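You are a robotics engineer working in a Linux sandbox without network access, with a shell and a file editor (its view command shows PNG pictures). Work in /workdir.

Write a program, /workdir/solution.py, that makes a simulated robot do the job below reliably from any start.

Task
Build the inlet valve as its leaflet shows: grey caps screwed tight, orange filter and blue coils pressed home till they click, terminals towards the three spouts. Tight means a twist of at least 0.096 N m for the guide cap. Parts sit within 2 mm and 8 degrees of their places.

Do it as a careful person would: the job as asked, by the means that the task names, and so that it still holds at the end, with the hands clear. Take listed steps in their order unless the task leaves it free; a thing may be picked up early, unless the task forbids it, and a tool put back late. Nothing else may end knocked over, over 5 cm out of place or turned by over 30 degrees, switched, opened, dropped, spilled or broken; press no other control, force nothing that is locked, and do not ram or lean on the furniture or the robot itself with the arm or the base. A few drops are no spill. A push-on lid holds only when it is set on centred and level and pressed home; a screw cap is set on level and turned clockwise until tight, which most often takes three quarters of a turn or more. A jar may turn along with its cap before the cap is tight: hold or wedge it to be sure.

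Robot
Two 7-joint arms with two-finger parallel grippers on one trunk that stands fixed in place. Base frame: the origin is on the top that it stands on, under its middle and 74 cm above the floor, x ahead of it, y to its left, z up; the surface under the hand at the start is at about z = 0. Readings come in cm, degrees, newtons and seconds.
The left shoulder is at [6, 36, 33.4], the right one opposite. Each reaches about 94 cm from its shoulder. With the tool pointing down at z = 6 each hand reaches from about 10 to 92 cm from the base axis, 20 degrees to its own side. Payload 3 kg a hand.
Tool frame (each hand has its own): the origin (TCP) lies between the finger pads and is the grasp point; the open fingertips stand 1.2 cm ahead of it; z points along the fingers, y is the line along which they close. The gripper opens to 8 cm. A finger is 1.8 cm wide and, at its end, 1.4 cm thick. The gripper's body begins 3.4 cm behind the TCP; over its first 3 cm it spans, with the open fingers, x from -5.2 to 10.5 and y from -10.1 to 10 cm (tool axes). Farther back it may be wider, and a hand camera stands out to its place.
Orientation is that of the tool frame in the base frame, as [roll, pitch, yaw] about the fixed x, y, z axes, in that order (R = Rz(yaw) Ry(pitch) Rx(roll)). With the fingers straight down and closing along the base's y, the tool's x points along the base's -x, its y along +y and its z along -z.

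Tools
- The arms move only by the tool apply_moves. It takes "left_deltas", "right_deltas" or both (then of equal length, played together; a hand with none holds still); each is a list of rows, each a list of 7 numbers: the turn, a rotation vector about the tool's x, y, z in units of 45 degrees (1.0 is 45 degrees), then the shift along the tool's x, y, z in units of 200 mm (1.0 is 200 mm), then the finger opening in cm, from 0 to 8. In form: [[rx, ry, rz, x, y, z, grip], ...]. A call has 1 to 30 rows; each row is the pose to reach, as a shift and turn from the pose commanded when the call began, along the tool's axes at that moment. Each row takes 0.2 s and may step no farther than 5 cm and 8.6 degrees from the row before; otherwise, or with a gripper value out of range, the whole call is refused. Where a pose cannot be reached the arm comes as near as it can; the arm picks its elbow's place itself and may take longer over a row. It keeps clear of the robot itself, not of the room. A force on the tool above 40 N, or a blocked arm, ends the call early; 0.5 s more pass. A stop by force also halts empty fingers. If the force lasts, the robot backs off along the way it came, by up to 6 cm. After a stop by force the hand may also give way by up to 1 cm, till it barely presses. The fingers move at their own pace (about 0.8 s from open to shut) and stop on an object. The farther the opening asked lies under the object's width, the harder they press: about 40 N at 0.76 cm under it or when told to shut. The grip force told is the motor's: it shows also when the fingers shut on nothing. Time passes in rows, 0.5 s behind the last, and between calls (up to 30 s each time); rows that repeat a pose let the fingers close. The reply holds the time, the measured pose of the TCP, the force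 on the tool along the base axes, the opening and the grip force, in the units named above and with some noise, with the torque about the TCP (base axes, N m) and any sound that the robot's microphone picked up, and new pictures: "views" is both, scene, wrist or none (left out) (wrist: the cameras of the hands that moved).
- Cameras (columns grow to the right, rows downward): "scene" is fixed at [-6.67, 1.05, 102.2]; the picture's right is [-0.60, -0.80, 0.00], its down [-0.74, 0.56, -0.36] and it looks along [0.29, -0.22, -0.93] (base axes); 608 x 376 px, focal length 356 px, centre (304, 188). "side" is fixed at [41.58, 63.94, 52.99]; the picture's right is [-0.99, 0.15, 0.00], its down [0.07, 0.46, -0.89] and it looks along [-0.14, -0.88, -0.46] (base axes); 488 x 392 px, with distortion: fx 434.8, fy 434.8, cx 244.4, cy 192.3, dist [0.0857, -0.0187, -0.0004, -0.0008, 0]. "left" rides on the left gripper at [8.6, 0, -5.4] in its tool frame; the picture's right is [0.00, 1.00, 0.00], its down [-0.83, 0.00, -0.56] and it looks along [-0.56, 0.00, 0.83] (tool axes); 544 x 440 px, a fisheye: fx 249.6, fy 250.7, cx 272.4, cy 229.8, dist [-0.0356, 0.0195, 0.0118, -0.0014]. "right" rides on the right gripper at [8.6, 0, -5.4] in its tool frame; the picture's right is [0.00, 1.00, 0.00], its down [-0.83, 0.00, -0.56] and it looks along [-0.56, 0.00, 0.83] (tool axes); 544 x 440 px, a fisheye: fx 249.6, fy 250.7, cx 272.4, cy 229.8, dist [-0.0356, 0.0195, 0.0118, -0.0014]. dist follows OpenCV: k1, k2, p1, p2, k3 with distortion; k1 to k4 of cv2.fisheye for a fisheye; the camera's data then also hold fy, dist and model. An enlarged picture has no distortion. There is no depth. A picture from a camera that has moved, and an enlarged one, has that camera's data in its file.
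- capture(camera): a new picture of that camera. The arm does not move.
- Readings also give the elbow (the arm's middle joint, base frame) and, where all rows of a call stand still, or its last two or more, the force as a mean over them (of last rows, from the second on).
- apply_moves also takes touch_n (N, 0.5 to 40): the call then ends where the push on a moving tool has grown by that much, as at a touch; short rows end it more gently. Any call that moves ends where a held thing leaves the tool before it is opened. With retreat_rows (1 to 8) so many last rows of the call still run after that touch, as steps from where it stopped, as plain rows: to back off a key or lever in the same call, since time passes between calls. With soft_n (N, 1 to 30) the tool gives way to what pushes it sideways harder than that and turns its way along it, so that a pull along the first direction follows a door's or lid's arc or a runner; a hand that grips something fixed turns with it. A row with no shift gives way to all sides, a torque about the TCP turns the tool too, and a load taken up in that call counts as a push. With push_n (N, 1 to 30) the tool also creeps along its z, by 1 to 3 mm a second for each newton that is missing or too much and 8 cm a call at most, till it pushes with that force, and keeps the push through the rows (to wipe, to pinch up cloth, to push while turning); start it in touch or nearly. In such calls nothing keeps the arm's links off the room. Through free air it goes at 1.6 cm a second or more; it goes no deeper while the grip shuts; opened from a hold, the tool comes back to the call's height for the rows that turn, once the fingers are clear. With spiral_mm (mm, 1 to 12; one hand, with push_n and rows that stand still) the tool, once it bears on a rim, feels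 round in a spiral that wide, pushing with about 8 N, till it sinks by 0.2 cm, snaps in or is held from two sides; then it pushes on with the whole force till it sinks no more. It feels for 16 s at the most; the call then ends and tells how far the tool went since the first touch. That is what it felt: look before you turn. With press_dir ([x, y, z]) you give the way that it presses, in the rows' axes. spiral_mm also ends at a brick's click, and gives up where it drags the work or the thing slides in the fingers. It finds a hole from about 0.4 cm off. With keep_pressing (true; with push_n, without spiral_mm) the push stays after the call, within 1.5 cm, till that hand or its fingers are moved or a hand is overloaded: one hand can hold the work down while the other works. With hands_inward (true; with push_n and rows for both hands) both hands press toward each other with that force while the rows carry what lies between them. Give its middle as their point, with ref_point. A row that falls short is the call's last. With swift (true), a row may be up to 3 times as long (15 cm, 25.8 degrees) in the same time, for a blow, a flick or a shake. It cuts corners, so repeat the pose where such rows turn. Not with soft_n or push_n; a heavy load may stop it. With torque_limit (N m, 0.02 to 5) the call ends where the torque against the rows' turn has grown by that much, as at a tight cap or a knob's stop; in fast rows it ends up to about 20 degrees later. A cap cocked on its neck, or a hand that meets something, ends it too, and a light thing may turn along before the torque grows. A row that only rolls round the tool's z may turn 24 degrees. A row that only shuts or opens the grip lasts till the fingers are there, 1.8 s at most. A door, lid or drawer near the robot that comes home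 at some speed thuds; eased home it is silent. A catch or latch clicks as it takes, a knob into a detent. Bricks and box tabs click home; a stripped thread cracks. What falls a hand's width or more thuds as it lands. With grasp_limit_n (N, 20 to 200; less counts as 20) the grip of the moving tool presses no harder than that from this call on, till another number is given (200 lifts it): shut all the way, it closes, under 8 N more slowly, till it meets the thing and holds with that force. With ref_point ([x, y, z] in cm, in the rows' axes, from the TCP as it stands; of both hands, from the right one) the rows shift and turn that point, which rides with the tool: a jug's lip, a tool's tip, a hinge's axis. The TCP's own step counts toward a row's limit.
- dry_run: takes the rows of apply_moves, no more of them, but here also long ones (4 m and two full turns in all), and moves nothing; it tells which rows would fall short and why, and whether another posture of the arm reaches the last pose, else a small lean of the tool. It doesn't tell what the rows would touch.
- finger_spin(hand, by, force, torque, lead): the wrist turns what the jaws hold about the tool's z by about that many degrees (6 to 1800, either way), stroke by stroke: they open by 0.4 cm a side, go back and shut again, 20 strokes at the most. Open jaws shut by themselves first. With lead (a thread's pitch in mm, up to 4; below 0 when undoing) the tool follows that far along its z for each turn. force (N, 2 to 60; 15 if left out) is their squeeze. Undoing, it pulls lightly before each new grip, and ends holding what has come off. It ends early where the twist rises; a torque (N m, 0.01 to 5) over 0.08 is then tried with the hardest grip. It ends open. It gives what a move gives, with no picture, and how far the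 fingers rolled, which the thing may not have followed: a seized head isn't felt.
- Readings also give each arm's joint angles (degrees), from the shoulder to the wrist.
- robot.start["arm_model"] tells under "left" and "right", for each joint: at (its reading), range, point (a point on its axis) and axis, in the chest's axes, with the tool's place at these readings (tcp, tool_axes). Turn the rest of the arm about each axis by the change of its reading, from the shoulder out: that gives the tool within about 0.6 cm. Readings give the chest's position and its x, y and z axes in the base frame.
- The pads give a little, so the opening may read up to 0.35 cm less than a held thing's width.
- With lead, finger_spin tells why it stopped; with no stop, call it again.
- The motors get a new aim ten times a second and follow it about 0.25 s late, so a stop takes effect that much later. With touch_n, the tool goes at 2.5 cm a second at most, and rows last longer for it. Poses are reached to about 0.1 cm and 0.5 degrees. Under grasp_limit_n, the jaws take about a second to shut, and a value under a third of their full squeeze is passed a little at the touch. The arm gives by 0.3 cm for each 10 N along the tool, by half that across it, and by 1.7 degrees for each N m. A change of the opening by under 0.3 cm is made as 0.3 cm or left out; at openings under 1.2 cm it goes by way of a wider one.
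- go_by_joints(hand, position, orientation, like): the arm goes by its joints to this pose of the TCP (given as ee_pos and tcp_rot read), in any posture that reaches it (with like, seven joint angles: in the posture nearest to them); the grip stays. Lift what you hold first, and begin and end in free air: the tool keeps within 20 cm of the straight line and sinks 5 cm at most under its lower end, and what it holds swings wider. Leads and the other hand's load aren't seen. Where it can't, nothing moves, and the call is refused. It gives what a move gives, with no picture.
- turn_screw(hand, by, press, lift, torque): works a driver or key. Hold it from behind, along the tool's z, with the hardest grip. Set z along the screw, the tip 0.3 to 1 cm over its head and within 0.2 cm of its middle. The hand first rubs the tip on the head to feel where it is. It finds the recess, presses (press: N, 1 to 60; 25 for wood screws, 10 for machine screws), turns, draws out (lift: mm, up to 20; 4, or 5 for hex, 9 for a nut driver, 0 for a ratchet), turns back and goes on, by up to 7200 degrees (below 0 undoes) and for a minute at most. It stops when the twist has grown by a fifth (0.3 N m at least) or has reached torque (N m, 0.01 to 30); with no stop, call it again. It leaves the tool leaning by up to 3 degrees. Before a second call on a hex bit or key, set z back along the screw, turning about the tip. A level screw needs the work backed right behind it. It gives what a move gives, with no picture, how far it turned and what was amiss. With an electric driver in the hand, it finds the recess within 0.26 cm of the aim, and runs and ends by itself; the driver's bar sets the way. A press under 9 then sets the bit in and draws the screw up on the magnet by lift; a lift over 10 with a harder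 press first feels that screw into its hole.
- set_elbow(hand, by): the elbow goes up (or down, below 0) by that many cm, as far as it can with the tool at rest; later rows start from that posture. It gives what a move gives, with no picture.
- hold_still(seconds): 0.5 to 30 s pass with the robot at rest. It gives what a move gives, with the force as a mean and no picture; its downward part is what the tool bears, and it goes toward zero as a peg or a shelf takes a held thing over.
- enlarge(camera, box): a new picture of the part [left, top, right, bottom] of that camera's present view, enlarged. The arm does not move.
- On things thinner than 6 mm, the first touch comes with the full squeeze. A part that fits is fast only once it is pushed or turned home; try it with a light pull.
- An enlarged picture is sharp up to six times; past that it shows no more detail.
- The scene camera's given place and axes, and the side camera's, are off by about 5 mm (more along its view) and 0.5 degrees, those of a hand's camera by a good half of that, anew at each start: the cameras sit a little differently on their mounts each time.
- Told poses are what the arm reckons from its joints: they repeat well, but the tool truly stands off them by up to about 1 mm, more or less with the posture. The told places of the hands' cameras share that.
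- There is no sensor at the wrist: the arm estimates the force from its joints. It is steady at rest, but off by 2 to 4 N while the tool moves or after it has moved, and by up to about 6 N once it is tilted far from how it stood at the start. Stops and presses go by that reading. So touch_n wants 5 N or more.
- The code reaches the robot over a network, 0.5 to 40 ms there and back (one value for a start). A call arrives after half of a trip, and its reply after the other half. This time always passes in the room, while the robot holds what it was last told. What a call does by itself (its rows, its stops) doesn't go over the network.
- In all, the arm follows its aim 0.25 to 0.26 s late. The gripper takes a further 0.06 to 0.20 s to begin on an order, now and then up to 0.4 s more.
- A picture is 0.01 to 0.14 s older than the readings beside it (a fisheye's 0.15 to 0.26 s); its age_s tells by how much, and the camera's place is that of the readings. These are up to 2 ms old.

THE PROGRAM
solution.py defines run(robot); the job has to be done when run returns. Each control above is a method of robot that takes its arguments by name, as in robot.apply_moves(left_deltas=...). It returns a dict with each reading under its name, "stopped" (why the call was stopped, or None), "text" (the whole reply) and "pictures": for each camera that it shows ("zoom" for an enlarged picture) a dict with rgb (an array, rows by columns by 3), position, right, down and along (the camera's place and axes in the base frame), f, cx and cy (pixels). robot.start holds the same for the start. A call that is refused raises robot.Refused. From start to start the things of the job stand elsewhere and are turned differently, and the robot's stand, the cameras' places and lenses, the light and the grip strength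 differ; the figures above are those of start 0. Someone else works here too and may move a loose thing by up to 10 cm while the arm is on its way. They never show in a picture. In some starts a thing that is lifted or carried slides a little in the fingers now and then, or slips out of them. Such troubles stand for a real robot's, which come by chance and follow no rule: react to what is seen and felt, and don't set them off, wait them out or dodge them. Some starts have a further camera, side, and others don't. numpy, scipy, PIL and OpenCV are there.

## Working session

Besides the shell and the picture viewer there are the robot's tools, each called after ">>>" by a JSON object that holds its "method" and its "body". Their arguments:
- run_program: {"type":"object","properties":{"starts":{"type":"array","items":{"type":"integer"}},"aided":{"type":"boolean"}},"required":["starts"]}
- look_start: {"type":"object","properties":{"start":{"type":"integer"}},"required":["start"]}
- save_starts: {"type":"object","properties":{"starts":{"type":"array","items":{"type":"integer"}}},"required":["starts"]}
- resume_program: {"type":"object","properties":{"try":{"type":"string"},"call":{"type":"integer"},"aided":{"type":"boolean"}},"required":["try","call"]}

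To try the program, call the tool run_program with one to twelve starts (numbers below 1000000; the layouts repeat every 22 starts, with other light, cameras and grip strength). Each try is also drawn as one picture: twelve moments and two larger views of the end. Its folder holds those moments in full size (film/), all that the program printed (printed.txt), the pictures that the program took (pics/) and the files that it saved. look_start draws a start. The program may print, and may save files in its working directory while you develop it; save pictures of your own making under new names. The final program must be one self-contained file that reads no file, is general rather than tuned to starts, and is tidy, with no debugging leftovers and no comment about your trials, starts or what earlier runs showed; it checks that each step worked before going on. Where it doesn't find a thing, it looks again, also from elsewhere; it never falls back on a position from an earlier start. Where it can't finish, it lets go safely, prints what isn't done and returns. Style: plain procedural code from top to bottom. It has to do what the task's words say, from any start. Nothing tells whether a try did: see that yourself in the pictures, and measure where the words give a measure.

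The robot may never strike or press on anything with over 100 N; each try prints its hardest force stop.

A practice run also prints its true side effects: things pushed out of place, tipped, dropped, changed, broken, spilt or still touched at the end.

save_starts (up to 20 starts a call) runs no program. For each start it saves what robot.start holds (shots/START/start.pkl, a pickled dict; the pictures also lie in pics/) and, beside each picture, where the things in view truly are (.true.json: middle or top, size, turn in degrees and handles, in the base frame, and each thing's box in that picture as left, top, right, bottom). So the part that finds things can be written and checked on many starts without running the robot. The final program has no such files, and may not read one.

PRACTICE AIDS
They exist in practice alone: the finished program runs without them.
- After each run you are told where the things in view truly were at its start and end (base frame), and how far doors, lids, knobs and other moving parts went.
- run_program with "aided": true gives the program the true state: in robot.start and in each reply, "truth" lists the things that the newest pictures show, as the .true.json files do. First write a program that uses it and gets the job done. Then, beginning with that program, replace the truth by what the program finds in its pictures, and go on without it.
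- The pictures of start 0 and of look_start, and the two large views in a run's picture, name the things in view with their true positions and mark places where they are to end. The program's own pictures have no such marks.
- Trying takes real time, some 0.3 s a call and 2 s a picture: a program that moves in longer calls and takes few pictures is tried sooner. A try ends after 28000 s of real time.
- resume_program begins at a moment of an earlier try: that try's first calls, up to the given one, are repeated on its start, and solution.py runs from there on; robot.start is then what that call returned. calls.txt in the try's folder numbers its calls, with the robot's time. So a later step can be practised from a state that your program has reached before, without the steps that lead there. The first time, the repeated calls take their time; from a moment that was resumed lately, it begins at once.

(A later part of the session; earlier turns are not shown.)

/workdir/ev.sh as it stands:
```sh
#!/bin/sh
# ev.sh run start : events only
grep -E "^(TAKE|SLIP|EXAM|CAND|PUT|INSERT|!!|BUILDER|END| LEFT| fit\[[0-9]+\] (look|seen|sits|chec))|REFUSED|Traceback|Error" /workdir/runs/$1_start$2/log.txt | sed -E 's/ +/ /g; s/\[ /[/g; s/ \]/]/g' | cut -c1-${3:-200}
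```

```bash
cd /workdir; ./ev.sh 037 4 170 | head -150
```

```text
BUILDER ['left', 'right'] {'left': (array([0.18, -0.06, 0.59]), array([-0.07, -0.4 , 0.2])), 'right': (array([-0.38, 0.12, 0.07]), array([0.01, 0.06, 0.31]))} -59.0 73.0 
TAKE coil left at [22.42 -38.77 1.4] hold 0 -30 ((0, 0), (0, 0), False) lean 15 fits False cost 10.3 open 6.2 way 3 h14 #85 real 247
 fit[15] look_at coil share 0.80 at [22.55 -38.9 1.4] tilt 0.0 moved [0.07 -0.05 0.] [0.01 -0.01 5.4] TRUE [22.6, -38.9, 1.4] tilt 0 yaw -25.0
!! the fingers did not close on the coil
TAKE coil left at [22.55 -38.9 1.4] hold 0 -30 ((0, 0), (0, 0), False) lean -20 fits False cost 14.3 open 6.2 way 3 h14 #109 real 311
 fit[16] look_at coil share 0.94 at [22.46 -38.85 1.4] tilt 0.0 moved [-0.03 -0.03 0.] [0.01 -0. 4.89] TRUE [22.5, -38.9, 1.4] tilt 0 yaw -25.0
!! the fingers did not close on the coil
TAKE coil left at [22.46 -38.85 1.4] hold 0 -20 ((1, 0.65), (1, 0), False) lean 15 fits False cost 11.6 open 8.0 way 3 h14 #123 real 356
 fit[17] look_at coil share 0.82 at [22.47 -38.83 1.4] tilt 0.0 moved [0.07 -0.05 0.] [0.01 -0.01 4.52] TRUE [22.5, -38.8, 1.4] tilt 0 yaw -25.0
 fit[18] look_at_held coil share 0.74 at [31.9 -40.51 13.19] tilt 1.0 moved [-0.1 0.01 0.] [0.55 0.71 -0.35] TRUE [31.9, -40.7, 13.2] tilt 0 yaw -38.0
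PUT coil at [45. -6. 0.] lean 15 tilt 0 cost 4.5 goal z 2.28 #138
 fit[19] look_at_held coil share 0.73 at [45. -6.07 3.46] tilt 1.0 moved [-0.08 -0.01 -0.04] [0.56 0.34 -0.49] TRUE [45.1, -5.8, 3.4] tilt 1 yaw 97.0
TAKE filter left at [44.01 6.14 1.4] hold 1 0 ((0, 0), (0, 0), False) lean -0 fits True cost 2.5 open 3.1 way 2 h14 #149 real 430
 fit[20] look_at filter share 0.87 at [44.15 6.14 1.4] tilt 0.0 moved [-0. 0.02 -0.] [0.01 -0. 2.02] TRUE [44.2, 6.1, 1.4] tilt 0 yaw -8.0
 fit[21] look_at_held filter share 0.87 at [44.09 6.23 12.44] tilt 1.0 moved [-0.03 0.06 0.03] [0.08 -0.91 -0.02] TRUE [44.1, 6.1, 12.5] tilt 0 yaw -8.0
INSERT ('filter', 5.6, 0.0) #162
 fit[22] seen_shift valve share 0.81 at [32.36 -23.41 2.16] tilt 0.2 moved [0.01 -0.02 -0.01] [0.01 0.04 -0.03] 
SLIP filter [36.51 -23.42 12.36]
!! the left hand was stopped: the held thing left the tool
EXAM[0] filter n1 share 0.30 at [36.49 -23.45 4.63] tilt 6 True TRUE [49.5, -23.8, 1.2] tilt 81 yaw -130.0 0s
CAND[1] filter 5 0.72[49.3 -23.9] 0.71[49.4 -23.9] 0.64[49.2 -23.9] 0.63[49.3 -23.9] 0.45[26.9 -29.7] [[49.5, -23.8, 1.2]]
EXAM[2] filter n7 share 0.40 at [49.33 -23.86 1.] tilt 127 None TRUE [49.5, -23.8, 1.2] tilt 81 yaw -130.0 0s
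CAND[3] filter 2 0.68[49.4 -23.7] 0.61[49.1 -23.2] [[49.5, -23.8, 1.2]]
CAND[4] filter 2 0.49[50.6 -25.4] 0.45[50.5 -25.9] [[49.5, -23.8, 1.2]]
CAND[5] filter 4 0.60[28. 15.1] 0.59[29.3 25.5] 0.58[28.7 20.4] 0.51[28.9 11.7] [[49.5, -23.8, 1.2]]
EXAM[6] filter n7 share 0.25 at [28.52 15.12 1.67] tilt 92 True TRUE [49.5, -23.8, 1.2] tilt 81 yaw -130.0 2s
EXAM[7] filter n7 share 0.26 at [29.4 25.54 1.18] tilt 99 None TRUE [49.5, -23.8, 1.2] tilt 81 yaw -130.0 2s
EXAM[8] filter n7 share 0.23 at [28.69 19.52 1.18] tilt 104 None TRUE [49.5, -23.8, 1.2] tilt 81 yaw -130.0 3s
CAND[9] filter 2 0.70[49.4 -23.6] 0.69[49.4 -23.7] [[49.5, -23.8, 1.2]]
CAND[10] filter 1 0.49[50.7 -25.2] [[49.5, -23.8, 1.2]]
CAND[11] filter 2 0.69[49.4 -23.7] 0.69[49.3 -23.8] [[49.5, -23.8, 1.2]]
CAND[12] filter 1 0.50[28.5 13.] [[49.5, -23.8, 1.2]]
CAND[13] filter 11 0.65[51.3 29.4] 0.65[48.2 30.5] 0.62[64.7 26.7] 0.58[63.8 17.6] 0.58[28.9 22.3] 0.58[28. 15.1] [[49.5, -23.8, 1.2]]
EXAM[14] filter n7 share 0.40 at [51.19 29.13 1.2] tilt 78 None TRUE [49.5, -23.8, 1.2] tilt 81 yaw -130.0 2s
EXAM[15] filter n7 share 0.28 at [48.13 30.3 1.18] tilt 87 None TRUE [49.5, -23.8, 1.2] tilt 81 yaw -130.0 2s
EXAM[16] filter n7 share 0.40 at [64.66 26.72 1.17] tilt 79 None TRUE [49.5, -23.8, 1.2] tilt 81 yaw -130.0 0s
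!! there is no way to take a filter
CAND[17] filter 4 0.72[49.3 -23.9] 0.71[49.4 -23.9] 0.66[49.3 -23.7] 0.65[49.2 -23.8] [[49.5, -23.8, 1.2]]
EXAM[18] filter n7 share 0.40 at [49.33 -23.86 1.] tilt 127 None TRUE [49.5, -23.8, 1.2] tilt 81 yaw -130.0 1s
CAND[19] filter 2 0.68[49.4 -23.7] 0.60[49.3 -23.2] [[49.5, -23.8, 1.2]]
CAND[20] filter 2 0.49[50.6 -25.3] 0.44[50.5 -25.7] [[49.5, -23.8, 1.2]]
CAND[21] filter 3 0.60[28. 14.8] 0.57[28.7 20.] 0.51[28.9 11.7] [[49.5, -23.8, 1.2]]
EXAM[22] filter n7 share 0.23 at [28.59 14.57 1.68] tilt 36 None TRUE [49.5, -23.8, 1.2] tilt 81 yaw -130.0 3s
EXAM[23] filter n7 share 0.43 at [28.7 19.8 1.63] tilt 86 True TRUE [49.5, -23.8, 1.2] tilt 81 yaw -130.0 2s
CAND[24] filter 2 0.70[49.3 -23.7] 0.69[49.4 -23.7] [[49.5, -23.8, 1.2]]
CAND[25] filter 1 0.46[50.6 -25.3] [[49.5, -23.8, 1.2]]
CAND[26] filter 2 0.70[49.5 -23.7] 0.70[49.4 -23.7] [[49.5, -23.8, 1.2]]
CAND[27] filter 1 0.50[28.5 13.] [[49.5, -23.8, 1.2]]
CAND[28] filter 13 0.67[48.7 28.9] 0.65[51.2 29.4] 0.65[48.2 30.5] 0.61[64.5 26.6] 0.60[63.5 17.6] 0.58[28.9 21.8] [[49.5, -23.8, 1.2]]
EXAM[29] filter n7 share 0.26 at [48.86 29.44 1.27] tilt 74 None TRUE [49.5, -23.8, 1.2] tilt 81 yaw -130.0 3s
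EXAM[30] filter n7 share 0.22 at [50.41 28.67 1.2] tilt 97 None TRUE [49.5, -23.8, 1.2] tilt 81 yaw -130.0 3s
EXAM[31] filter n7 share 0.28 at [48.11 30.33 1.18] tilt 88 None TRUE [49.5, -23.8, 1.2] tilt 81 yaw -130.0 3s
EXAM[32] filter n1 share 0.33 at [36.6 -23.28 4.58] tilt 7 True TRUE [49.5, -23.8, 1.2] tilt 81 yaw -130.0 0s
TAKE filter right at [28.7 19.8 1.63] hold 0 0 ((0, 0.65), (0, 0), True) lean 10 fits False cost 13.2 open 2.3 way 2 h14 #395 real 852
 fit[23] look_at filter share 0.09 at [28.85 19.79 1.63] tilt 85.7 moved [0.15 -0.01 -0.] [-0. -0. 2.37] TRUE [49.5, -23.8, 1.2] tilt 81 yaw -130.0
 fit[24] look_at filter share 0.10 at [28.86 19.89 1.63] tilt 86.0 moved [0.01 0.1 0.] [-0.25 -0.34 3.09] TRUE [49.5, -23.8, 1.2] tilt 81 yaw -130.0
!! a filter is no longer where it was
CAND[33] filter 3 0.60[28. 15.] 0.58[28.7 20.4] 0.52[28.9 11.7] [[49.5, -23.8, 1.2]]
EXAM[34] filter n7 share 0.27 at [28.57 14.5 1.18] tilt 91 None TRUE [49.5, -23.8, 1.2] tilt 81 yaw -130.0 2s
EXAM[35] filter n7 share 0.44 at [28.75 20.42 1.2] tilt 86 None TRUE [49.5, -23.8, 1.2] tilt 81 yaw -130.0 2s
CAND[36] filter 4 0.72[49.3 -23.9] 0.71[49.4 -23.9] 0.65[49.3 -23.9] 0.63[49.5 -23.7] [[49.5, -23.8, 1.2]]
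EXAM[37] filter n7 share 0.40 at [49.33 -23.86 1.] tilt 127 None TRUE [49.5, -23.8, 1.2] tilt 81 yaw -130.0 0s
CAND[38] filter 2 0.67[49.4 -23.7] 0.61[49.6 -23.6] [[49.5, -23.8, 1.2]]
CAND[39] filter 2 0.50[50.6 -25.3] 0.45[50.5 -25.8] [[49.5, -23.8, 1.2]]
CAND[40] filter 14 0.69[48.6 28.9] 0.69[48.6 28.9] 0.63[28.3 9.8] 0.62[28.7 9.8] 0.62[50.5 28.3] 0.57[51.4 28.2] [[49.5, -23.8, 1.2]]
EXAM[41] filter n7 share 0.27 at [49.27 29.71 1.18] tilt 88 None TRUE [49.5, -23.8, 1.2] tilt 81 yaw -130.0 3s
EXAM[42] filter n7 share 0.14 at [28.61 10.95 1.07] tilt 121 None TRUE [49.5, -23.8, 1.2] tilt 81 yaw -130.0 3s
EXAM[43] filter n7 share 0.22 at [50.33 28.24 1.24] tilt 113 None TRUE [49.5, -23.8, 1.2] tilt 81 yaw -130.0 3s
CAND[44] filter 1 0.47[50.7 -25.4] [[49.5, -23.8, 1.2]]
CAND[45] filter 1 0.71[49.5 -23.7] [[49.5, -23.8, 1.2]]
CAND[46] filter 1 0.50[28.5 13.] [[49.5, -23.8, 1.2]]
CAND[47] filter 13 0.67[48.7 28.8] 0.65[50.8 28.1] 0.65[48.2 30.5] 0.61[64.4 26.7] 0.59[27.9 15.2] 0.58[64.6 17.6] [[49.5, -23.8, 1.2]]
EXAM[48] filter n7 share 0.28 at [48.16 30.31 1.18] tilt 88 None TRUE [49.5, -23.8, 1.2] tilt 81 yaw -130.0 3s
EXAM[49] filter n7 share 0.40 at [64.42 26.72 1.17] tilt 79 None TRUE [49.5, -23.8, 1.2] tilt 81 yaw -130.0 0s
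EXAM[50] filter n7 share 0.40 at [64.59 17.61 1.17] tilt 79 None TRUE [49.5, -23.8, 1.2] tilt 81 yaw -130.0 0s
EXAM[51] filter n1 share 0.33 at [36.56 -23.27 4.65] tilt 8 True TRUE [49.5, -23.8, 1.2] tilt 81 yaw -130.0 1s
TAKE filter left at [28.75 20.42 1.2] hold 0 0 ((1, 0), (1, 0), False) lean 10 fits False cost 15.5 open 8.0 way 2 h14 #536 real 1115
 fit[25] look_at filter share 0.29 at [28.2 20.66 1.01] tilt 125.8 moved [0.02 -0.17 0.01] [0.22 1.18 -0.06] TRUE [49.5, -23.8, 1.2] tilt 81 yaw -130.0
!! a filter is no longer where it was
CAND[52] filter 4 0.60[28. 15.3] 0.59[29.3 25.4] 0.58[28.7 20.] 0.51[28.9 11.7] [[49.5, -23.8, 1.2]]
EXAM[53] filter n7 share 0.19 at [28.62 15.22 1.67] tilt 40 None TRUE [49.5, -23.8, 1.2] tilt 81 yaw -130.0 2s
EXAM[54] filter n7 share 0.29 at [29.32 25.45 1.19] tilt 82 None TRUE [49.5, -23.8, 1.2] tilt 81 yaw -130.0 2s
EXAM[55] filter n7 share 0.21 at [28.6 20.63 1.32] tilt 117 None TRUE [49.5, -23.8, 1.2] tilt 81 yaw -130.0 2s
CAND[56] filter 4 0.72[49.3 -23.9] 0.70[49.4 -23.9] 0.64[49.3 -23.7] 0.64[49.3 -23.6] [[49.5, -23.8, 1.2]]
EXAM[57] filter n7 share 0.40 at [49.33 -23.86 1.] tilt 127 None TRUE [49.5, -23.8, 1.2] tilt 81 yaw -130.0 0s
CAND[58] filter 2 0.67[49.4 -23.7] 0.60[49.5 -23.7] [[49.5, -23.8, 1.2]]
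CAND[59] filter 2 0.50[50.6 -25.3] 0.45[50.5 -25.9] [[49.5, -23.8, 1.2]]
CAND[60] filter 13 0.69[48.7 28.8] 0.69[48.7 28.8] 0.64[49.8 28.4] 0.62[27.5 9.7] 0.60[27.6 9.7] 0.57[51.4 28.1] [[49.5, -23.8, 1.2]]
EXAM[61] filter n7 share 0.28 at [49.17 29.7 1.18] tilt 82 None TRUE [49.5, -23.8, 1.2] tilt 81 yaw -130.0 2s
EXAM[62] filter n7 share 0.15 at [28.32 10.96 1.41] tilt 144 None TRUE [49.5, -23.8, 1.2] tilt 81 yaw -130.0 2s
EXAM[63] filter n7 share 0.22 at [51.18 28.37 1.31] tilt 72 None TRUE [49.5, -23.8, 1.2] tilt 81 yaw -130.0 2s
CAND[64] filter 1 0.47[50.6 -25.4] [[49.5, -23.8, 1.2]]
CAND[65] filter 2 0.71[49.4 -23.7] 0.70[49.4 -23.7] [[49.5, -23.8, 1.2]]
CAND[66] filter 1 0.49[28.5 13.] [[49.5, -23.8, 1.2]]
CAND[67] filter 13 0.67[49.5 30.] 0.65[51.2 29.4] 0.65[48.2 30.5] 0.61[64.6 26.6] 0.60[63.4 17.5] 0.58[28.9 22.8] [[49.5, -23.8, 1.2]]
EXAM[68] filter n7 share 0.27 at [48.94 29.28 1.3] tilt 116 None TRUE [49.5, -23.8, 1.2] tilt 81 yaw -130.0 3s
EXAM[69] filter n7 share 0.23 at [50.43 28.61 1.2] tilt 101 None TRUE [49.5, -23.8, 1.2] tilt 81 yaw -130.0 2s
EXAM[70] filter n7 share 0.29 at [48.14 30.32 1.18] tilt 88 None TRUE [49.5, -23.8, 1.2] tilt 81 yaw -130.0 2s
EXAM[71] filter n1 share 0.35 at [36.54 -23.3 4.62] tilt 7 True TRUE [49.5, -23.8, 1.2] tilt 81 yaw -130.0 0s
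TAKE coil left at [43.25 -25.49 1.4] hold 1 0 ((0, 0), (0, 0), False) lean -0 fits False cost 6.8 open 4.9 way 2 h14 #708 real 1392
 fit[26] look_at coil share 0.90 at [43.44 -25.47 1.4] tilt 0.0 moved [-0. -0.04 0.] [-0.01 -0.01 1.21] TRUE [43.4, -25.5, 1.4] tilt 0 yaw 21.0
 fit[27] look_at_held coil share 0.86 at [43.36 -25.41 12.25] tilt 0.8 moved [0.02 0.05 -0.02] [0.2 0.56 -0.61] TRUE [43.4, -25.4, 12.2] tilt 0 yaw 22.0
PUT coil at [23. -8. 0.] lean 0 tilt 0 cost 4.7 goal z 3.21 #721
 fit[28] look_at_held coil share 0.92 at [22.97 -7.9 3.43] tilt 0.6 moved [0.04 -0.05 -0.01] [0.14 0.29 -0.69] TRUE [22.9, -7.9, 3.5] tilt 0 yaw -89.0
TAKE filter left at [49.33 -23.86 1.] hold 2 20 ((0, 0), (0, 0), True) lean -40 fits False cost 27.6 open 4.9 way 2 h14 #732 real 1465
 fit[29] look_at filter share 0.85 at [49.62 -23.71 1.2] tilt 80.4 moved [0.02 -0.06 0.02] [-1.44 -0.7 -3.57] TRUE [49.5, -23.8, 1.2] tilt 81 yaw -130.0
TAKE filter left at [49.62 -23.71 1.2] hold 1 10 ((0, 0), (0, 0), True) lean -50 fits False cost 12.4 open 3.0 way 2 h14 #736 real 1499
 fit[30] look_at filter share 0.77 at [49.7 -23.73 1.18] tilt 80.6 moved [0.02 0.01 0.01] [-0.71 -1.49 -3.66] TRUE [49.5, -23.8, 1.2] tilt 81 yaw -130.0
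!! the fingers did not close on the filter
TAKE filter left at [49.7 -23.73 1.18] hold 1 20 ((0, 0), (0, 0), True) lean 30 fits False cost 12.2 open 3.4 way 2 h14 #750 real 1549
 fit[31] look_at filter share 0.29 at [49.92 -24.77 1.04] tilt 130.1 moved [-0.12 0.01 0.04] [2.28 2.06 -1.05] TRUE [49.9, -24.2, 1.2] tilt 81 yaw 43.0
!! a filter is no longer where it was
CAND[72] filter 2 0.69[49.6 -24.] 0.65[49.6 -24.] [[49.9, -24.2, 1.2]]
EXAM[73] filter n7 share 0.40 at [49.63 -23.99 1.17] tilt 79 None TRUE [49.9, -24.2, 1.2] tilt 81 yaw 43.0 0s
CAND[74] filter 2 0.68[49.7 -24.2] 0.61[49.7 -24.2] [[49.9, -24.2, 1.2]]
CAND[75] filter 2 0.50[49.7 -25.5] 0.49[50.5 -26.] [[49.9, -24.2, 1.2]]
CAND[76] filter 3 0.60[28. 14.8] 0.57[28.6 19.9] 0.51[28.9 11.7] [[49.9, -24.2, 1.2]]
EXAM[77] filter n7 share 0.26 at [28.59 14.56 1.68] tilt 34 None TRUE [49.9, -24.2, 1.2] tilt 81 yaw 43.0 3s
EXAM[78] filter n7 share 0.44 at [28.69 19.77 1.2] tilt 86 None TRUE [49.9, -24.2, 1.2] tilt 81 yaw 43.0 2s
CAND[79] filter 2 0.73[49.7 -24.1] 0.72[49.7 -24.1] [[49.9, -24.2, 1.2]]
CAND[80] filter 1 0.49[49.6 -25.5] [[49.9, -24.2, 1.2]]
CAND[81] filter 1 0.69[49.7 -24.1] [[49.9, -24.2, 1.2]]
CAND[82] filter 1 0.50[28.5 13.] [[49.9, -24.2, 1.2]]
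CAND[83] filter 13 0.67[48.7 28.9] 0.66[50.8 28.2] 0.65[48.2 30.5] 0.61[64.6 26.7] 0.58[64.6 17.6] 0.58[28. 15.3] [[49.9, -24.2, 1.2]]
EXAM[84] filter n7 share 0.29 at [49.02 29.79 1.18] tilt 82 None TRUE [49.9, -24.2, 1.2] tilt 81 yaw 43.0 2s
EXAM[85] filter n7 share 0.33 at [50.47 28.34 1.31] tilt 116 None TRUE [49.9, -24.2, 1.2] tilt 81 yaw 43.0 2s
EXAM[86] filter n7 share 0.28 at [48.1 30.35 1.18] tilt 88 None TRUE [49.9, -24.2, 1.2] tilt 81 yaw 43.0 2s
EXAM[87] filter n1 share 0.33 at [36.57 -23.27 4.64] tilt 7 True TRUE [49.9, -24.2, 1.2] tilt 81 yaw 43.0 0s
TAKE filter right at [28.69 19.77 1.2] hold 0 0 ((0, 0.65), (0, 0), True) lean 10 fits False cost 14.7 open 2.3 way 2 h14 #879 real 1752
 fit[32] look_at filter share 0.28 at [28.12 20.61 1.] tilt 124.7 moved [-0.06 -0.18 -0.] [0.64 2.24 -1.26] TRUE [49.9, -24.2, 1.2] tilt 81 yaw 43.0
!! a filter is no longer where it was
CAND[88] filter 4 0.60[28. 15.] 0.60[29.3 25.5] 0.57[28.7 20.] 0.50[28.9 11.6] [[49.9, -24.2, 1.2]]
EXAM[89] filter n7 share 0.26 at [28.57 14.52 1.18] tilt 91 None TRUE [49.9, -24.2, 1.2] tilt 81 yaw 43.0 2s
EXAM[90] filter n7 share 0.29 at [29.32 25.49 1.2] tilt 82 None TRUE [49.9, -24.2, 1.2] tilt 81 yaw 43.0 2s
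EXAM[91] filter n7 share 0.21 at [28.83 20.57 1.18] tilt 79 None TRUE [49.9, -24.2, 1.2] tilt 81 yaw 43.0 2s
CAND[92] filter 2 0.67[49.7 -24.2] 0.61[49.7 -24.2] [[49.9, -24.2, 1.2]]
EXAM[93] filter n7 share 0.40 at [49.72 -24.21 1.17] tilt 79 None TRUE [49.9, -24.2, 1.2] tilt 81 yaw 43.0 0s
CAND[94] filter 2 0.69[49.7 -24.1] 0.62[49.6 -24.] [[49.9, -24.2, 1.2]]
CAND[95] filter 2 0.49[49.8 -25.5] 0.48[50.5 -25.9] [[49.9, -24.2, 1.2]]
CAND[96] filter 12 0.69[48.6 28.9] 0.69[48.6 28.9] 0.69[48.5 28.9] 0.63[28.7 9.8] 0.61[27.7 9.8] 0.61[50.5 28.3] [[49.9, -24.2, 1.2]]
EXAM[97] filter n7 share 0.28 at [49.2 29.75 1.18] tilt 88 None TRUE [49.9, -24.2, 1.2] tilt 81 yaw 43.0 2s
EXAM[98] filter n7 share 0.13 at [28.25 10.95 1.41] tilt 144 None TRUE [49.9, -24.2, 1.2] tilt 81 yaw 43.0 3s
EXAM[99] filter n7 share 0.21 at [51.07 28.59 1.33] tilt 71 None TRUE [49.9, -24.2, 1.2] tilt 81 yaw 43.0 3s
CAND[100] filter 1 0.48[49.6 -25.6] [[49.9, -24.2, 1.2]]
CAND[101] filter 1 0.70[49.7 -24.1] [[49.9, -24.2, 1.2]]
CAND[102] filter 1 0.49[28.5 13.] [[49.9, -24.2, 1.2]]
CAND[103] filter 12 0.67[49. 28.7] 0.66[50.7 28.] 0.65[48.2 28.9] 0.61[64.5 26.6] 0.60[63.4 17.5] 0.58[28. 15.4] [[49.9, -24.2, 1.2]]
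EXAM[104] filter n7 share 0.40 at [64.5 26.64 1.17] tilt 79 None TRUE [49.9, -24.2, 1.2] tilt 81 yaw 43.0 0s
EXAM[105] filter n7 share 0.40 at [63.39 17.54 1.17] tilt 79 None TRUE [49.9, -24.2, 1.2] tilt 81 yaw 43.0 0s
EXAM[106] filter n7 share 0.21 at [28.85 22.39 1.18] tilt 103 None TRUE [49.9, -24.2, 1.2] tilt 81 yaw 43.0 2s
```

```bash
cd /workdir; ./ev.sh 037 4 170 | tail -n +150 | grep -v -E "^(CAND|EXAM)" | head -90; ls runs/037_start4 runs/037_start4/film; ls runs/037_start4/pics | wc -l
```

```text
!! there is no way to take a filter
!! there is no way to take a filter
TAKE filter right at [29.43 25.69 1.17] hold 2 0 ((0, 0), (0, 0), False) lean -0 fits False cost 17.8 open 4.0 way 2 h14 #1247 real 2453
 fit[33] look_at filter share 0.50 at [29.14 26.4 1.17] tilt 112.8 moved [-0.01 -0.06 0.01] [-1.21 -3.58 -1.46] TRUE [49.9, -24.2, 1.2] tilt 81 yaw 43.0
!! a filter is no longer where it was
!! the left hand does not get to where it should
TAKE filter right at [29.38 25.54 1.17] hold 2 0 ((0, 0), (0, 0), False) lean -0 fits False cost 17.8 open 4.0 way 2 h14 #1407 real 2786
 fit[34] look_at filter share 0.49 at [28.94 25.91 1.17] tilt 112.9 moved [-0.04 -0.09 0.01] [-1.02 -3.78 -1.77] TRUE [49.9, -24.2, 1.2] tilt 81 yaw 43.0
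!! a filter is no longer where it was
TAKE filter right at [27.42 37.78 1.18] hold 0 0 ((0, -0.65), (0, 0), False) lean -10 fits False cost 18.4 open 2.0 way 2 h14 #1561 real 3078
 fit[35] look_at filter share 0.40 at [27.15 37.89 1.17] tilt 105.4 moved [0.01 0.02 0.] [0.98 3.51 2.51] TRUE [49.9, -24.2, 1.2] tilt 81 yaw 43.0
TAKE filter right at [27.15 37.89 1.17] hold 2 0 ((0, 0.65), (0, 0), False) lean -20 fits False cost 19.0 open 4.0 way 2 h14 #1569 real 3111
 fit[36] look_at filter share 0.34 at [27.04 37.51 1.17] tilt 109.1 moved [0.04 -0.14 0.01] [-0.24 -0.05 2.46] TRUE [49.9, -24.2, 1.2] tilt 81 yaw 43.0
!! a filter is no longer where it was
TAKE filter right at [28.69 19.97 1.2] hold 0 0 ((0, -0.65), (0, 0), True) lean -10 fits False cost 21.8 open 2.3 way 2 h14 #1695 real 3346
 fit[37] look_at filter share 0.52 at [28.81 19.74 1.16] tilt 105.2 moved [-0.07 -0. -0.01] [-0.39 -3.82 2.52] TRUE [49.9, -24.2, 1.2] tilt 81 yaw 43.0
TAKE filter right at [28.81 19.74 1.16] hold 0 10 ((-1, -0.65), (0, 0), True) lean -0 fits False cost 20.3 open 2.5 way 2 h14 #1704 real 3375
 fit[38] look_at filter share 0.40 at [28.49 20.71 1.18] tilt 108.9 moved [0.1 -0.02 0.01] [0.17 0.1 -1.92] TRUE [49.9, -24.2, 1.2] tilt 81 yaw 43.0
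!! a filter is no longer where it was
TAKE filter right at [29.34 25.49 1.17] hold 2 0 ((0, 0.65), (0, 0), False) lean -20 fits False cost 23.0 open 4.0 way 3 h7 #1844 real 3608
 fit[39] look_at filter share 0.42 at [29.72 25.48 1.18] tilt 111.0 moved [0.02 0.13 0.02] [0.57 1.92 -1.73] TRUE [49.9, -24.2, 1.2] tilt 81 yaw 43.0
!! the fingers did not close on the filter
TAKE filter right at [29.72 25.48 1.18] hold 2 0 ((0, 0.65), (0, 0), False) lean -20 fits False cost 22.2 open 4.0 way 3 h7 #1863 real 3656
 fit[40] look_at filter share 0.40 at [29.58 25.12 1.18] tilt 112.1 moved [-0.08 0. 0.01] [1.07 2.87 0.2] TRUE [49.9, -24.2, 1.2] tilt 81 yaw 43.0
!! the fingers did not close on the filter
TAKE filter right at [29.58 25.12 1.18] hold 2 0 ((0, 0), (0, 0), False) lean -0 fits False cost 18.2 open 4.0 way 2 h14 #1875 real 3677
 fit[41] look_at filter share 0.49 at [29.14 26.39 1.17] tilt 112.1 moved [-0.01 -0.06 0.01] [-0.99 -2.99 -1.42] TRUE [49.9, -24.2, 1.2] tilt 81 yaw 43.0
!! a filter is no longer where it was
!! there is no way to take a filter
TAKE filter left at [29.31 25.44 1.17] hold 2 0 ((0, -0.65), (0, 0), False) lean 20 fits False cost 27.2 open 4.0 way 3 h7 #2164 real 4231
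!! the left hand does not get to where it should
TAKE filter left at [29.31 25.44 1.17] hold 2 0 ((0, -0.65), (0, 0), True) lean -10 fits False cost 24.4 open 4.0 way 2 h14 #2176 real 4265
 fit[42] look_at filter share 0.44 at [29.67 25.6 1.17] tilt 108.3 moved [-0.04 0.1 0.01] [-0.43 -0.55 -2.4] TRUE [49.9, -24.2, 1.2] tilt 81 yaw 43.0
!! the fingers did not close on the filter
TAKE filter right at [29.67 25.6 1.17] hold 2 0 ((0, 0.65), (0, 0), False) lean -20 fits False cost 22.6 open 4.0 way 3 h7 #2190 real 4294
 fit[43] look_at filter share 0.43 at [29.68 25.39 1.18] tilt 112.2 moved [0.01 0.17 0.02] [1.01 3. -1.11] TRUE [49.9, -24.2, 1.2] tilt 81 yaw 43.0
!! the fingers did not close on the filter
TAKE filter right at [29.68 25.39 1.18] hold 2 0 ((0, 0), (0, 0), False) lean -0 fits False cost 19.6 open 4.0 way 2 h14 #2216 real 4337
 fit[44] look_at filter share 0.48 at [28.94 25.88 1.18] tilt 111.8 moved [-0.01 0.01 0.01] [-0.51 -2.76 -1.73] TRUE [49.9, -24.2, 1.2] tilt 81 yaw 43.0
!! a filter is no longer where it was
!! Not fitted: filter, diaphragm, diaphragm, diaphragm, plunger, plunger, plunger, cap, cap, cap, coil, coil, coil
END 3053s real 4360 cpu 838 rss 459 {'command': 15, 'draw_map': 56, 'route': 35, 'search': 135, 'fit': 189, 'take_stock': 57, 'plan_fetch': 298, 'plan_fitting': 0, 'plan_
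runs/037_start4:
calls.txt
exams.pkl
film
film.png
fits.pkl
log.txt
pics
printed.txt
solution.py
states.pkl
stock.pkl
survey.pkl

runs/037_start4/film:
00_0s.png
01_65s.png
02_154s.png
03_273s.png
04_440s.png
05_674s.png
06_1046s.png
07_1290s.png
08_1598s.png
09_1965s.png
10_2549s.png
11_3053s.png
1156
```

```bash
cd /workdir; cat src/a_geometry.py | sed -n 1,333p
```

```text
"""Builds the inlet valve: filter, diaphragms, plungers, guide caps, coils.

Lengths are in cm and angles in degrees. A pose is a 4 x 4 matrix in the base frame. A thing is a
dict with its kind and its pose; its own frame has the origin in the middle of its underside and z
along its axis. The program maps the bench with the hand cameras, finds each part, stands it up
where that is needed, carries it to the valve, feels it into place and looks at the result.
"""
import heapq
from functools import lru_cache
from itertools import islice, product

import cv2
import numpy as np
from numpy.linalg import inv, norm
from scipy import ndimage
from scipy.sparse.csgraph import dijkstra
from scipy.spatial.distance import cdist
from scipy.spatial.transform import Rotation

# ---------------------------------------------------------------- the robot

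HANDS = ("left", "right")
SHOULDER = {"left": np.array([6.0, 36.0, 33.4]), "right": np.array([6.0, -36.0, 33.4])}
MIRROR = {"left": -1.0, "right": 1.0}
LIMITS = np.array([[-164, 164], [-99, 99], [-164, 164], [6, 174], [-164, 164], [-33, 179], [-209, 119]], float)
LINK_OFFSET = (0, 0, 0, 8.25, -8.25, 0, 8.8)
LINK_LENGTH = (0, 0, 31.6, 0, 38.4, 0, 0)
LINK_TWIST = (0, -1, 1, 1, -1, 1, 1)
TOOL_LENGTH = 20.7
CAMERA = np.array([8.6, 0.0, -5.4])  # in the tool frame
CAMERA_SLANT = 34.3  # of its view to the fingers
PARKED = np.array([0.0, -25.0, 0.0, 100.0, 0.0, 90.0, 0.0])

# Balls that cover an arm: link, centre in the link's frame, radius. The hand's come last.
ARM_BALLS = [
    (0, 0, -7, 0, 6), (0, 0, -3, 0, 6), (0, 0, 0, -11, 6), (0, 0, 0, -17, 6),
    (1, 0, 0, 3, 6), (1, 0, 0, 7, 7), (1, 0, -11, 0, 6), (1, 0, -17, 0, 6),
    (2, 0, 0, -5, 6), (2, 0, 0, -10, 6), (2, 8.25, 6, 0, 6), (2, 8.25, 2, 0, 6),
    (3, 0, 0, 2, 6), (3, 0, 0, 6, 6), (3, -8.25, 10, 0, 6), (3, -7, 5.5, 0, 6),
    (4, 0, 0, -22, 6), (4, 0, 5, -18, 5), (4, 0, 8, -13, 4), (4, 0, 9, -7, 4), (4, 0, 4.5, 0, 5.5),
    (4, 0, 8, 0, 5), (5, 0, 0, -0.5, 5.2), (5, 8.8, 3.5, 0, 4.8), (5, 8.8, -1.5, 0, 4.8),
    (6, 0, 0, -13.5, 4.7), (6, 0, 5.5, -12.5, 3.2), (6, 0, -5.5, -12.5, 3.2)]
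HAND_BALLS = [(6, 0, y, z, 3.1) for y in (-7.5, -3.75, 0, 3.75, 7.5) for z in (-5.7, -8.2)] + [
    (6, -3.2, 0, -7.5, 2.8), (6, 8.9, 0, -6.5, 2.1), (6, 5, 0, -8.5, 1.5),
    (6, 0, -4.5, -1, 2.4), (6, 0, 4.5, -1, 2.4), (6, 0, 0, 1.1, 2.3)]
BALLS = np.array(ARM_BALLS + HAND_BALLS, float)
BALL_LINK = BALLS[:, 0].astype(int)
OF_HAND = np.arange(len(BALLS)) >= len(ARM_BALLS)
BALL_PAIRS = np.array([(first, second) for first, second in product(range(len(BALLS)), repeat=2)
                       if BALL_LINK[second] - BALL_LINK[first] >= (3 if first == 5 else 4) or first < 19 and OF_HAND[second]]).T

# ---------------------------------------------------------------- shapes

# A solid is an upright prism: centre x, y, half sides x, y, corner radius, bore radius, foot, top, colour.
# A ROUGH one only stands for the room that something takes up: its edges are not looked for.
PLAIN, GREY, DARK, LIGHT, ORANGE, BLUE, WOOD, BENCH, ROUGH = range(9)


def drum(radius, foot, top, colour=PLAIN, bore=0.0, x=0.0, y=0.0):
    return x, y, 0, 0, radius, bore, foot, top, colour


def block(xs, ys, zs, colour=PLAIN, corner=0.0, bore=0.0):
    return (np.mean(xs), np.mean(ys), np.ptp(xs) / 2 - corner, np.ptp(ys) / 2 - corner, corner, bore,
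            min(zs), max(zs), colour)


SEATS = (5.2, 0.0, -5.2)
INLET = 5.6
SHAPES = {kind: np.array(solids, float) for kind, solids in {
    "filter": [drum(0.95, 0, 1.3), drum(1.2, 1.3, 1.5, ORANGE),
               block((-0.75, 0.75), (-0.2, 0.2), (1.5, 2.8), ORANGE)],
    "diaphragm": [drum(1.2, 0, 0.3, DARK), drum(0.6, 0.3, 1.3, LIGHT, bore=0.42)],
    "plunger": [drum(0.35, 0, 2.6), drum(0.235, 2.6, 3.2)],
    "cap": [drum(1.79, 0, 0.95, GREY, bore=1.5), drum(1.79, 0.95, 1.2, GREY), drum(1.1, 1.2, 1.8, GREY),
            drum(0.575, 1.8, 4.65, GREY)],
    "coil": [block((-0.75, 0.75), (-1.62, 1.62), (0, 2.8), LIGHT, bore=0.6),
             block((-1.4, 1.4), (-1.5, 1.5), (0.12, 2.68), BLUE, corner=0.3, bore=0.6),
             block((1.4, 1.9), (-1.1, 1.1), (1.2, 2.37), BLUE),
             block((1.9, 2.8), (0.23, 0.87), (1.76, 1.84)), block((1.9, 2.8), (-0.87, -0.23), (1.76, 1.84))],
    "rack": [block((-6, 6), (-1.6, 1.6), (0, 1.0), WOOD)],
    "valve": [block((-5.1, 7.93), (-10.82, 10.82), (0, 1.02), LIGHT),
              block((-0.72, 0.72), (-8, 8), (1, 2.51)), block((0, INLET - 1.1), (-0.72, 0.72), (1, 2.51)),
              drum(1.33, 1, 4.34, bore=1.0, x=INLET)]
    + [block((-1, 1), (8 * side, 10.6 * side), (1, 2.9), ROUGH) for side in (-1, 1)]
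    + [solid for y in SEATS for solid in (
        drum(1.7, 1, 2.9, y=y), drum(1.43, 2.9, 3.58, bore=1.23, y=y), drum(0.36, 3.12, 3.13, DARK, y=y),
        block((-4.3, -1.5), (y - 0.55, y + 0.55), (1.3, 2.5), ROUGH))],
    "stand": [block((-11, 7.5), (-4.5, 4.5), (0, 12), corner=2)]
    + [solid for y in (-36, 36) for solid in (
        drum(7.4, 0, 4, x=6, y=y), drum(0, 6.7, 14, x=6, y=y),
        block((-10, 5), (y - 9.8, y + 9.8), (0, 3), corner=1),
        block((-9, 5), (y - 7.5, y + 7.5), (3, 12), corner=3))],
}.items()}
STAND_MARGINS = np.array([2.0] + [1.0, 10.15, 1.0, 1.5] * 2)  # that the robot keeps from the solids of its stand
CAMERA_POLE = np.array([[0.0, 0.0, 10.0], [-20.0, 0.0, 85.0]])


def hand_solids(opening):
    """The gripper in its tool frame; the two fingertips come first."""
    half = opening / 2
    fingers = [block((-x, x), (side * (half + inner), side * (half + outer)), zs)
               for x, inner, outer, zs in ((0.88, 0, 1.45, (-0.55, 1.2)), (0.95, 0.75, 2.05, (-1.4, -0.55)),
                                           (1.05, 0.75, 2.65, (-3.4, -1.4))) for side in (-1, 1)]
    return np.array(fingers + [block((-2.6, 2.6), (-10.2, 10.2), (-10.3, -3.4), corner=1),
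                               block((-5.2, -2.6), (-2.5, 2.5), (-10, -4.6)),
                               block((7.2, 9.7), (-1.3, 1.3), (-7.8, -5.2)),
                               block((9.7, 10.6), (-1.3, 1.3), (-7.8, -6.2)),
                               block((2.6, 6.8), (-0.6, 0.6), (-10.3, -6))])


# ---------------------------------------------------------------- what is known at present

X, Y, Z = np.eye(3)
robot = None
now = {}  # the latest readings
asked = {}  # the opening asked of each hand
refused = {hand: [] for hand in HANDS}  # postures that the robot would not go to or on from
unfinished = []  # the goals that a hand has set out for without getting its work there done
heard = []  # the sounds that the microphone has picked up
held = {}  # the part that a hand holds, with its pose in the tool frame
lenses = {}  # a first picture of each hand's camera, for its data
mount = {}  # how far each hand's camera sits off its told place
bench_tint = {}  # the colour of the bench in each hand's camera
things = []  # the valve, the rack and the parts that lie about or are fitted
bench = {}  # the map: the walls, and whatever else stands on the bench
usable = []  # the hands whose cameras are calibrated; the first one builds the valve


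class Trouble(Exception):
    """A step that did not work out and may be tried again."""


# ---------------------------------------------------------------- geometry

def dot(a, b):
    return (a * b).sum(-1)


def unit(v):
    return v / (norm(v, axis=-1, keepdims=True) + 1e-12)


def angle_between(a, b):
    return np.degrees(np.arccos(np.clip(dot(unit(a), unit(b)), -1, 1)))


def heading(direction):
    return np.degrees(np.arctan2(direction[1], direction[0]))


def pose(place=(0, 0, 0), axes=np.eye(3)):
    result = np.eye(4)
    result[:3, :3], result[:3, 3] = axes, place
    return result


def turn(axis, degrees):
    return pose(axes=Rotation.from_rotvec(axis * degrees, degrees=True).as_matrix())


def spin_of(change):
    return Rotation.from_matrix(change[:3, :3]).as_rotvec(degrees=True)


def carry(frame, points):
    return np.asarray(points) @ frame[:3, :3].T + frame[:3, 3]


def raised(frame, height):
    return pose(height * Z) @ frame


def pointing_down(yaw, lean=0.0):
    """The tool's attitude with its camera towards yaw; a lean above zero lowers the camera."""
    return turn(Z, yaw) @ turn(X, 180) @ turn(Y, -lean)


def distances(solids, points):
    """The signed distance of each point to each solid."""
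    off = points[..., None, :2] - solids[:, :2]
    out = np.abs(off) - solids[:, 2:4]
    ox, oy = out[..., 0], out[..., 1]
    side = np.hypot(np.maximum(ox, 0), np.maximum(oy, 0)) + np.minimum(np.maximum(ox, oy), 0) - solids[:, 4]
    side = np.where(solids[:, 5] > 0, np.maximum(side, solids[:, 5] - np.hypot(off[..., 0], off[..., 1])), side)
    up = np.maximum(solids[:, 6] - points[..., None, 2], points[..., None, 2] - solids[:, 7])
    return np.hypot(np.maximum(side, 0), np.maximum(up, 0)) + np.minimum(np.maximum(side, up), 0)


def edges_of(solids, spacing):
    """Points along the edges of solids, each with the edge's direction."""
    rows = []
    for x, y, hx, hy, radius, bore, foot, top, _ in solids:
        rim = []
        for r, ax, ay in ((radius, hx, hy), (bore, 0, 0)):
            count = 4 * int(np.ceil(np.pi * r / 2 / spacing))
            for a in (np.arange(count) + 0.5) * 2 * np.pi / max(count, 1):
                c, s = np.cos(a), np.sin(a)
                rim.append((r * c + ax * np.sign(c), r * s + ay * np.sign(s), -s, c))
        for side in (-1, 1):
            rim += [(t, side * (hy + radius), 1, 0) for t in spread(-hx, hx, spacing)]
            rim += [(side * (hx + radius), t, 0, 1) for t in spread(-hy, hy, spacing)]
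        rows += [(x + u, y + v, z, du, dv, 0) for u, v, du, dv in rim for z in (foot, top)]
        if radius == 0:
            rows += [(x + u, y + v, z, 0, 0, 1) for u in (-hx, hx) for v in (-hy, hy)
                     for z in spread(foot, top, spacing)]
    return np.array(rows)


def spread(low, high, spacing):
    count = int(np.ceil((high - low) / spacing))
    return low + (np.arange(count) + 0.5) * (high - low) / max(count, 1)


def corners_of(solids):
    return np.array([(x + u * (hx + 0.7 * r), y + v * (hy + 0.7 * r), z) for x, y, hx, hy, r, _, foot, top, _ in solids
                     for u in (-1, 1) for v in (-1, 1) for z in (foot, top)])


HULLS = {kind: np.vstack([edges_of(solids, 0.5)[:, :3], corners_of(solids)]) for kind, solids in SHAPES.items()}
MIDDLES = {kind: (hull.min(0) + hull.max(0)) / 2 for kind, hull in HULLS.items()}
HALVES = {kind: np.ptp(hull, axis=0) / 2 for kind, hull in HULLS.items()}
RADII = {kind: norm(hull - MIDDLES[kind], axis=1).max() for kind, hull in HULLS.items()}


def middle(thing):
    return carry(thing["pose"], MIDDLES[thing["kind"]])


def resting(kind, attitude, place):
    """The pose of a part in this attitude that touches the bench, its middle over place."""
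    centre = carry(attitude, MIDDLES[kind])
    return pose((place[0] - centre[0], place[1] - centre[1], -carry(attitude, HULLS[kind])[:, 2].min())) @ attitude


def tilt_of(thing):
    return angle_between(thing["pose"][:3, 2], Z)


# ---------------------------------------------------------------- kinematics

LINKS = np.array([pose(offset * X) @ turn(X, 90 * twist) @ pose(length * Z)
                  for offset, twist, length in zip(LINK_OFFSET, LINK_TWIST, LINK_LENGTH)])


def joint_signs(hand):
    m = MIRROR[hand]
    return np.array([m, 1, m, -1, m, -1, m])


def link_frames(hand, joints):
    """Axes and origins of the seven links for each posture; the last is the tool's."""
    angles = np.radians(np.atleast_2d(joints) * joint_signs(hand) + [0, 0, 0, 0, 0, 180, 180])
    turns = np.zeros((len(angles), 7, 4, 4)) + np.eye(4)
    turns[..., 0, 0] = turns[..., 1, 1] = np.cos(angles)
    turns[..., 1, 0], turns[..., 0, 1] = np.sin(angles), -np.sin(angles)
    frames = LINKS @ turns
    for j in range(1, 7):
        frames[:, j] = frames[:, j - 1] @ frames[:, j]
    frames[:, 6, :, 3] += TOOL_LENGTH * frames[:, 6, :, 2]
    return frames[..., :3, :3], frames[..., :3, 3] + SHOULDER[hand]


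def tool_at(hand, joints):
    axes, origins = link_frames(hand, joints)
    return pose(origins[0, 6], axes[0, 6])


def postures(hand, goal):
    """The postures that reach a pose, for all settings of the last joint in steps."""
    last = np.tile(np.arange(LIMITS[6, 0] + 2, LIMITS[6, 1], 5.0), 4)
    wrist_side = np.repeat([1, 1, -1, -1], len(last) // 4)
    shoulder_side = np.repeat([1, -1, 1, -1], len(last) // 4)
    t7 = np.radians(MIRROR[hand] * last + 180)[:, None]
    x6, y6 = np.cos(t7) * goal[:3, 0] - np.sin(t7) * goal[:3, 1], -goal[:3, 2]
    span = goal[:3, 3] + TOOL_LENGTH * y6 - LINK_OFFSET[6] * x6 - SHOULDER[hand]
    length = norm(span, axis=1)
    upper, fore = np.hypot(LINK_LENGTH[2], LINK_OFFSET[3]), np.hypot(LINK_LENGTH[4], LINK_OFFSET[3])
    upper_bend, fore_bend = np.arctan2(LINK_OFFSET[3], LINK_LENGTH[2]), np.arctan2(LINK_OFFSET[3], LINK_LENGTH[4])
    with np.errstate(invalid="ignore"):
        t4 = np.arccos((upper ** 2 + fore ** 2 - length ** 2) / (2 * upper * fore)) - np.pi - upper_bend - fore_bend
        beta = np.arccos((fore ** 2 + length ** 2 - upper ** 2) / (2 * fore * length)) + fore_bend
        dx, dy = dot(span, x6), dot(span, y6)
        t6 = np.pi / 2 - np.arctan2(dy, dx) - wrist_side * np.arccos(length * np.cos(beta) / np.hypot(dx, dy))
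    s6, c6, s4, c4 = (f(t)[:, None] for t in (t6, t4) for f in (np.sin, np.cos))
    z5, x5 = s6 * x6 + c6 * y6, c6 * x6 - s6 * y6
    x4 = -unit(span - dot(span, z5)[:, None] * z5)
    z4 = np.cross(x4, z5)
    z3, x3 = s4 * x4 + c4 * z5, c4 * x4 - s4 * z5
    angles = np.stack([np.arctan2(shoulder_side * z3[:, 1], shoulder_side * z3[:, 0]),
                       shoulder_side * np.arccos(np.clip(z3[:, 2], -1, 1)),
                       np.arctan2(-shoulder_side * z4[:, 2], -shoulder_side * x3[:, 2]), t4,
                       np.arctan2(-dot(x5, z4), dot(x5, x4)), t6 - np.pi, t7[:, 0]], 1)
    joints = (np.degrees(angles) * joint_signs(hand) + 180) % 360 - 180
    joints[:, 6] = last
    return joints[leeway(joints) > 0]


def leeway(joints):
    """How far the tightest joint is from the end of its range."""
    return np.minimum(joints - LIMITS[:, 0], LIMITS[:, 1] - joints).min(-1)


def jacobians(hand, axes, origins):
    """How the tool moves for each joint; a radian of its turn counts as 20 cm."""
    spins = axes[..., 2] * joint_signs(hand)[:, None]
    return np.concatenate([np.cross(spins, origins[:, 6:] - origins), 20 * spins], -1)


def follow(hand, joints, goal):
    """Where postures end when the tool goes straight to a pose nearby, and how far each falls short."""
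    for _ in range(4):
        axes, origins = link_frames(hand, joints)
        spin = np.cross(axes[:, 6].transpose(0, 2, 1), goal[:3, :3].T).sum(1) / 2
        short = np.hstack([goal[:3, 3] - origins[:, 6], 20 * spin])
        rates = jacobians(hand, axes, origins)
        step = rates @ np.linalg.solve(rates.transpose(0, 2, 1) @ rates + 0.5 * np.eye(6), short[..., None])
        joints = joints + np.degrees(np.clip(step[..., 0], -0.3, 0.3))
    return joints, norm(short, axis=1)


def tool(hand):
    return pose(now[hand + "_ee_pos"], Rotation.from_euler("xyz", now[hand + "_tcp_rot"], degrees=True).as_matrix())


def joints_of(hand):
    return np.array(now[hand + "_joint angles"], float)


def other(hand):
    return HANDS[1 - HANDS.index(hand)]
```

```bash
cd /workdir; cat dev/dr.py; cat dev/fl.py | head -60; ls dev; ls runs | grep -E "^03[67]"; ls /tmp/*.py | tr '\n' ' '
```

```text
import sys; sys.path.insert(0,'/workdir/dev')
from fl import *
STARTS=[0,3,4,8,11,12,14,15,18,19,20,21]
_m={}
def pic(st,v,run='036'):
    if (run,st) not in _m: _m[run,st]={f: json.load(open(f)) for f in sorted(glob.glob(f'/workdir/runs/{run}_start{st}/pics/*.json')) if 'true' not in f}
    metas=_m[run,st]
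    f=min(metas, key=lambda f: np.abs(np.array(metas[f]['position']) - v['position']).sum() + np.abs(np.array(metas[f]['along']) - v['along']).sum() * 10 + abs(metas[f]['f'] - v['f']) / 100 + abs(metas[f]['cx'] - v['cx']) / 100+ abs(metas[f]['cy'] - v['cy']) / 100 + abs(int(os.path.basename(f)[:3])-v['n']*1.13)*1e-3)
    return dict(v,rgb=np.array(Image.open(f[:-5]+'.png').convert('RGB')),file=f)
def drops(st): return pickle.load(open(f'/workdir/runs/036_start{st}/drops.pkl','rb'))
def scans(st): return [pic(st,v) for v in pickle.load(open(f'/workdir/runs/036_start{st}/scans.pkl','rb'))]
def setup(st,d):
    S['things'][:]=[dict(t) for t in d['things']]; S['mount'].update(d['mount']); S['bench_tint'].update(d['tint'])
    return [pic(st,v) for v in d['views']]
"""load fits of a run; S = namespace of the source"""
import pickle, glob, json, sys, os, numpy as np, cv2
from PIL import Image
S = {}
exec(compile(''.join(open(f).read() for f in sorted(glob.glob('/workdir/src/*.py'))), 'src', 'exec'), S)
np.set_printoptions(precision=2, suppress=True, linewidth=200)
def load(run, start):
    d = f'/workdir/runs/{run}_start{start}/'
    recs = pickle.load(open(d + 'fits.pkl', 'rb'))
    metas = {f: json.load(open(f)) for f in sorted(glob.glob(d + 'pics/*.json')) if 'true' not in f}
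    def pic(v):
        best = min(metas, key=lambda f: np.abs(np.array(metas[f]['position']) - v['position']).sum() + np.abs(np.array(metas[f]['along']) - v['along']).sum() * 10 + abs(metas[f]['f'] - v['f']) / 100 + abs(metas[f]['cx'] - v['cx']) / 100+ abs(metas[f]['cy'] - v['cy']) / 100)
        return dict(v, rgb=np.array(Image.open(best[:-5] + '.png').convert('RGB')), file=best)
    def get(i):
        r = dict(recs[i]); r['views'] = [pic(v) for v in r['views']]
        S['things'][:] = [dict(t) for t in r['things']]; S['mount'].update(r['mount']); S['bench_tint'].update(r['tint'])
        return r
    return recs, get
def draw(view, thing, colour=(0, 255, 0), img=None, scale=1):
    img = cv2.resize(view['rgb'], None, fx=scale, fy=scale) if img is None else img
    pts, _ = S['seen_edges'](view, thing)
    for u, v in S['pixels'](view, S['carry'](thing['pose'], pts)) * scale: cv2.circle(img, (int(round(u)), int(round(v))), 1, colour, -1)
    return img
def sheet(imgs, name, cols=4, size=400):
    imgs = [cv2.resize(i, (size, size), interpolation=cv2.INTER_AREA) for i in imgs]
    while len(imgs) % cols: imgs.append(imgs[0] * 0)
    Image.fromarray(np.vstack([np.hstack(imgs[i:i + cols]) for i in range(0, len(imgs), cols)])).save('/workdir/v/' + name + '.png')
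collect.py
diag.py
dr.py
dry.py
ed.py
fl.py
hard.py
harness.py
layouts.pkl
legs.py
lib.py
maps.py
mk2.sh
mock.py
mock0.py
mounts.pkl
mounts2.pkl
ov.py
ref3.py
slides.py
st.py
stock0.pkl
stock1.pkl
stock10.pkl
stock11.pkl
stock12.pkl
stock13.pkl
stock14.pkl
stock15.pkl
stock2.pkl
stock3.pkl
stock4.pkl
stock5.pkl
stock6.pkl
stock7.pkl
stock8.pkl
stock9.pkl
why.py
x1.py
x2.py
x3.py
x4.py
036_start0
036_start11
036_start12
036_start14
036_start15
036_start18
036_start19
036_start20
036_start21
036_start3
036_start4
036_start8
037_start11
037_start4
037_start8
/tmp/a.py /tmp/cfg.py /tmp/e.py /tmp/ed.py /tmp/g1.py /tmp/n1.py /tmp/n2.py /tmp/n3.py /tmp/q.py /tmp/q2.py /tmp/q3.py /tmp/q4.py /tmp/q5.py /tmp/resume.py /tmp/t.py 
```

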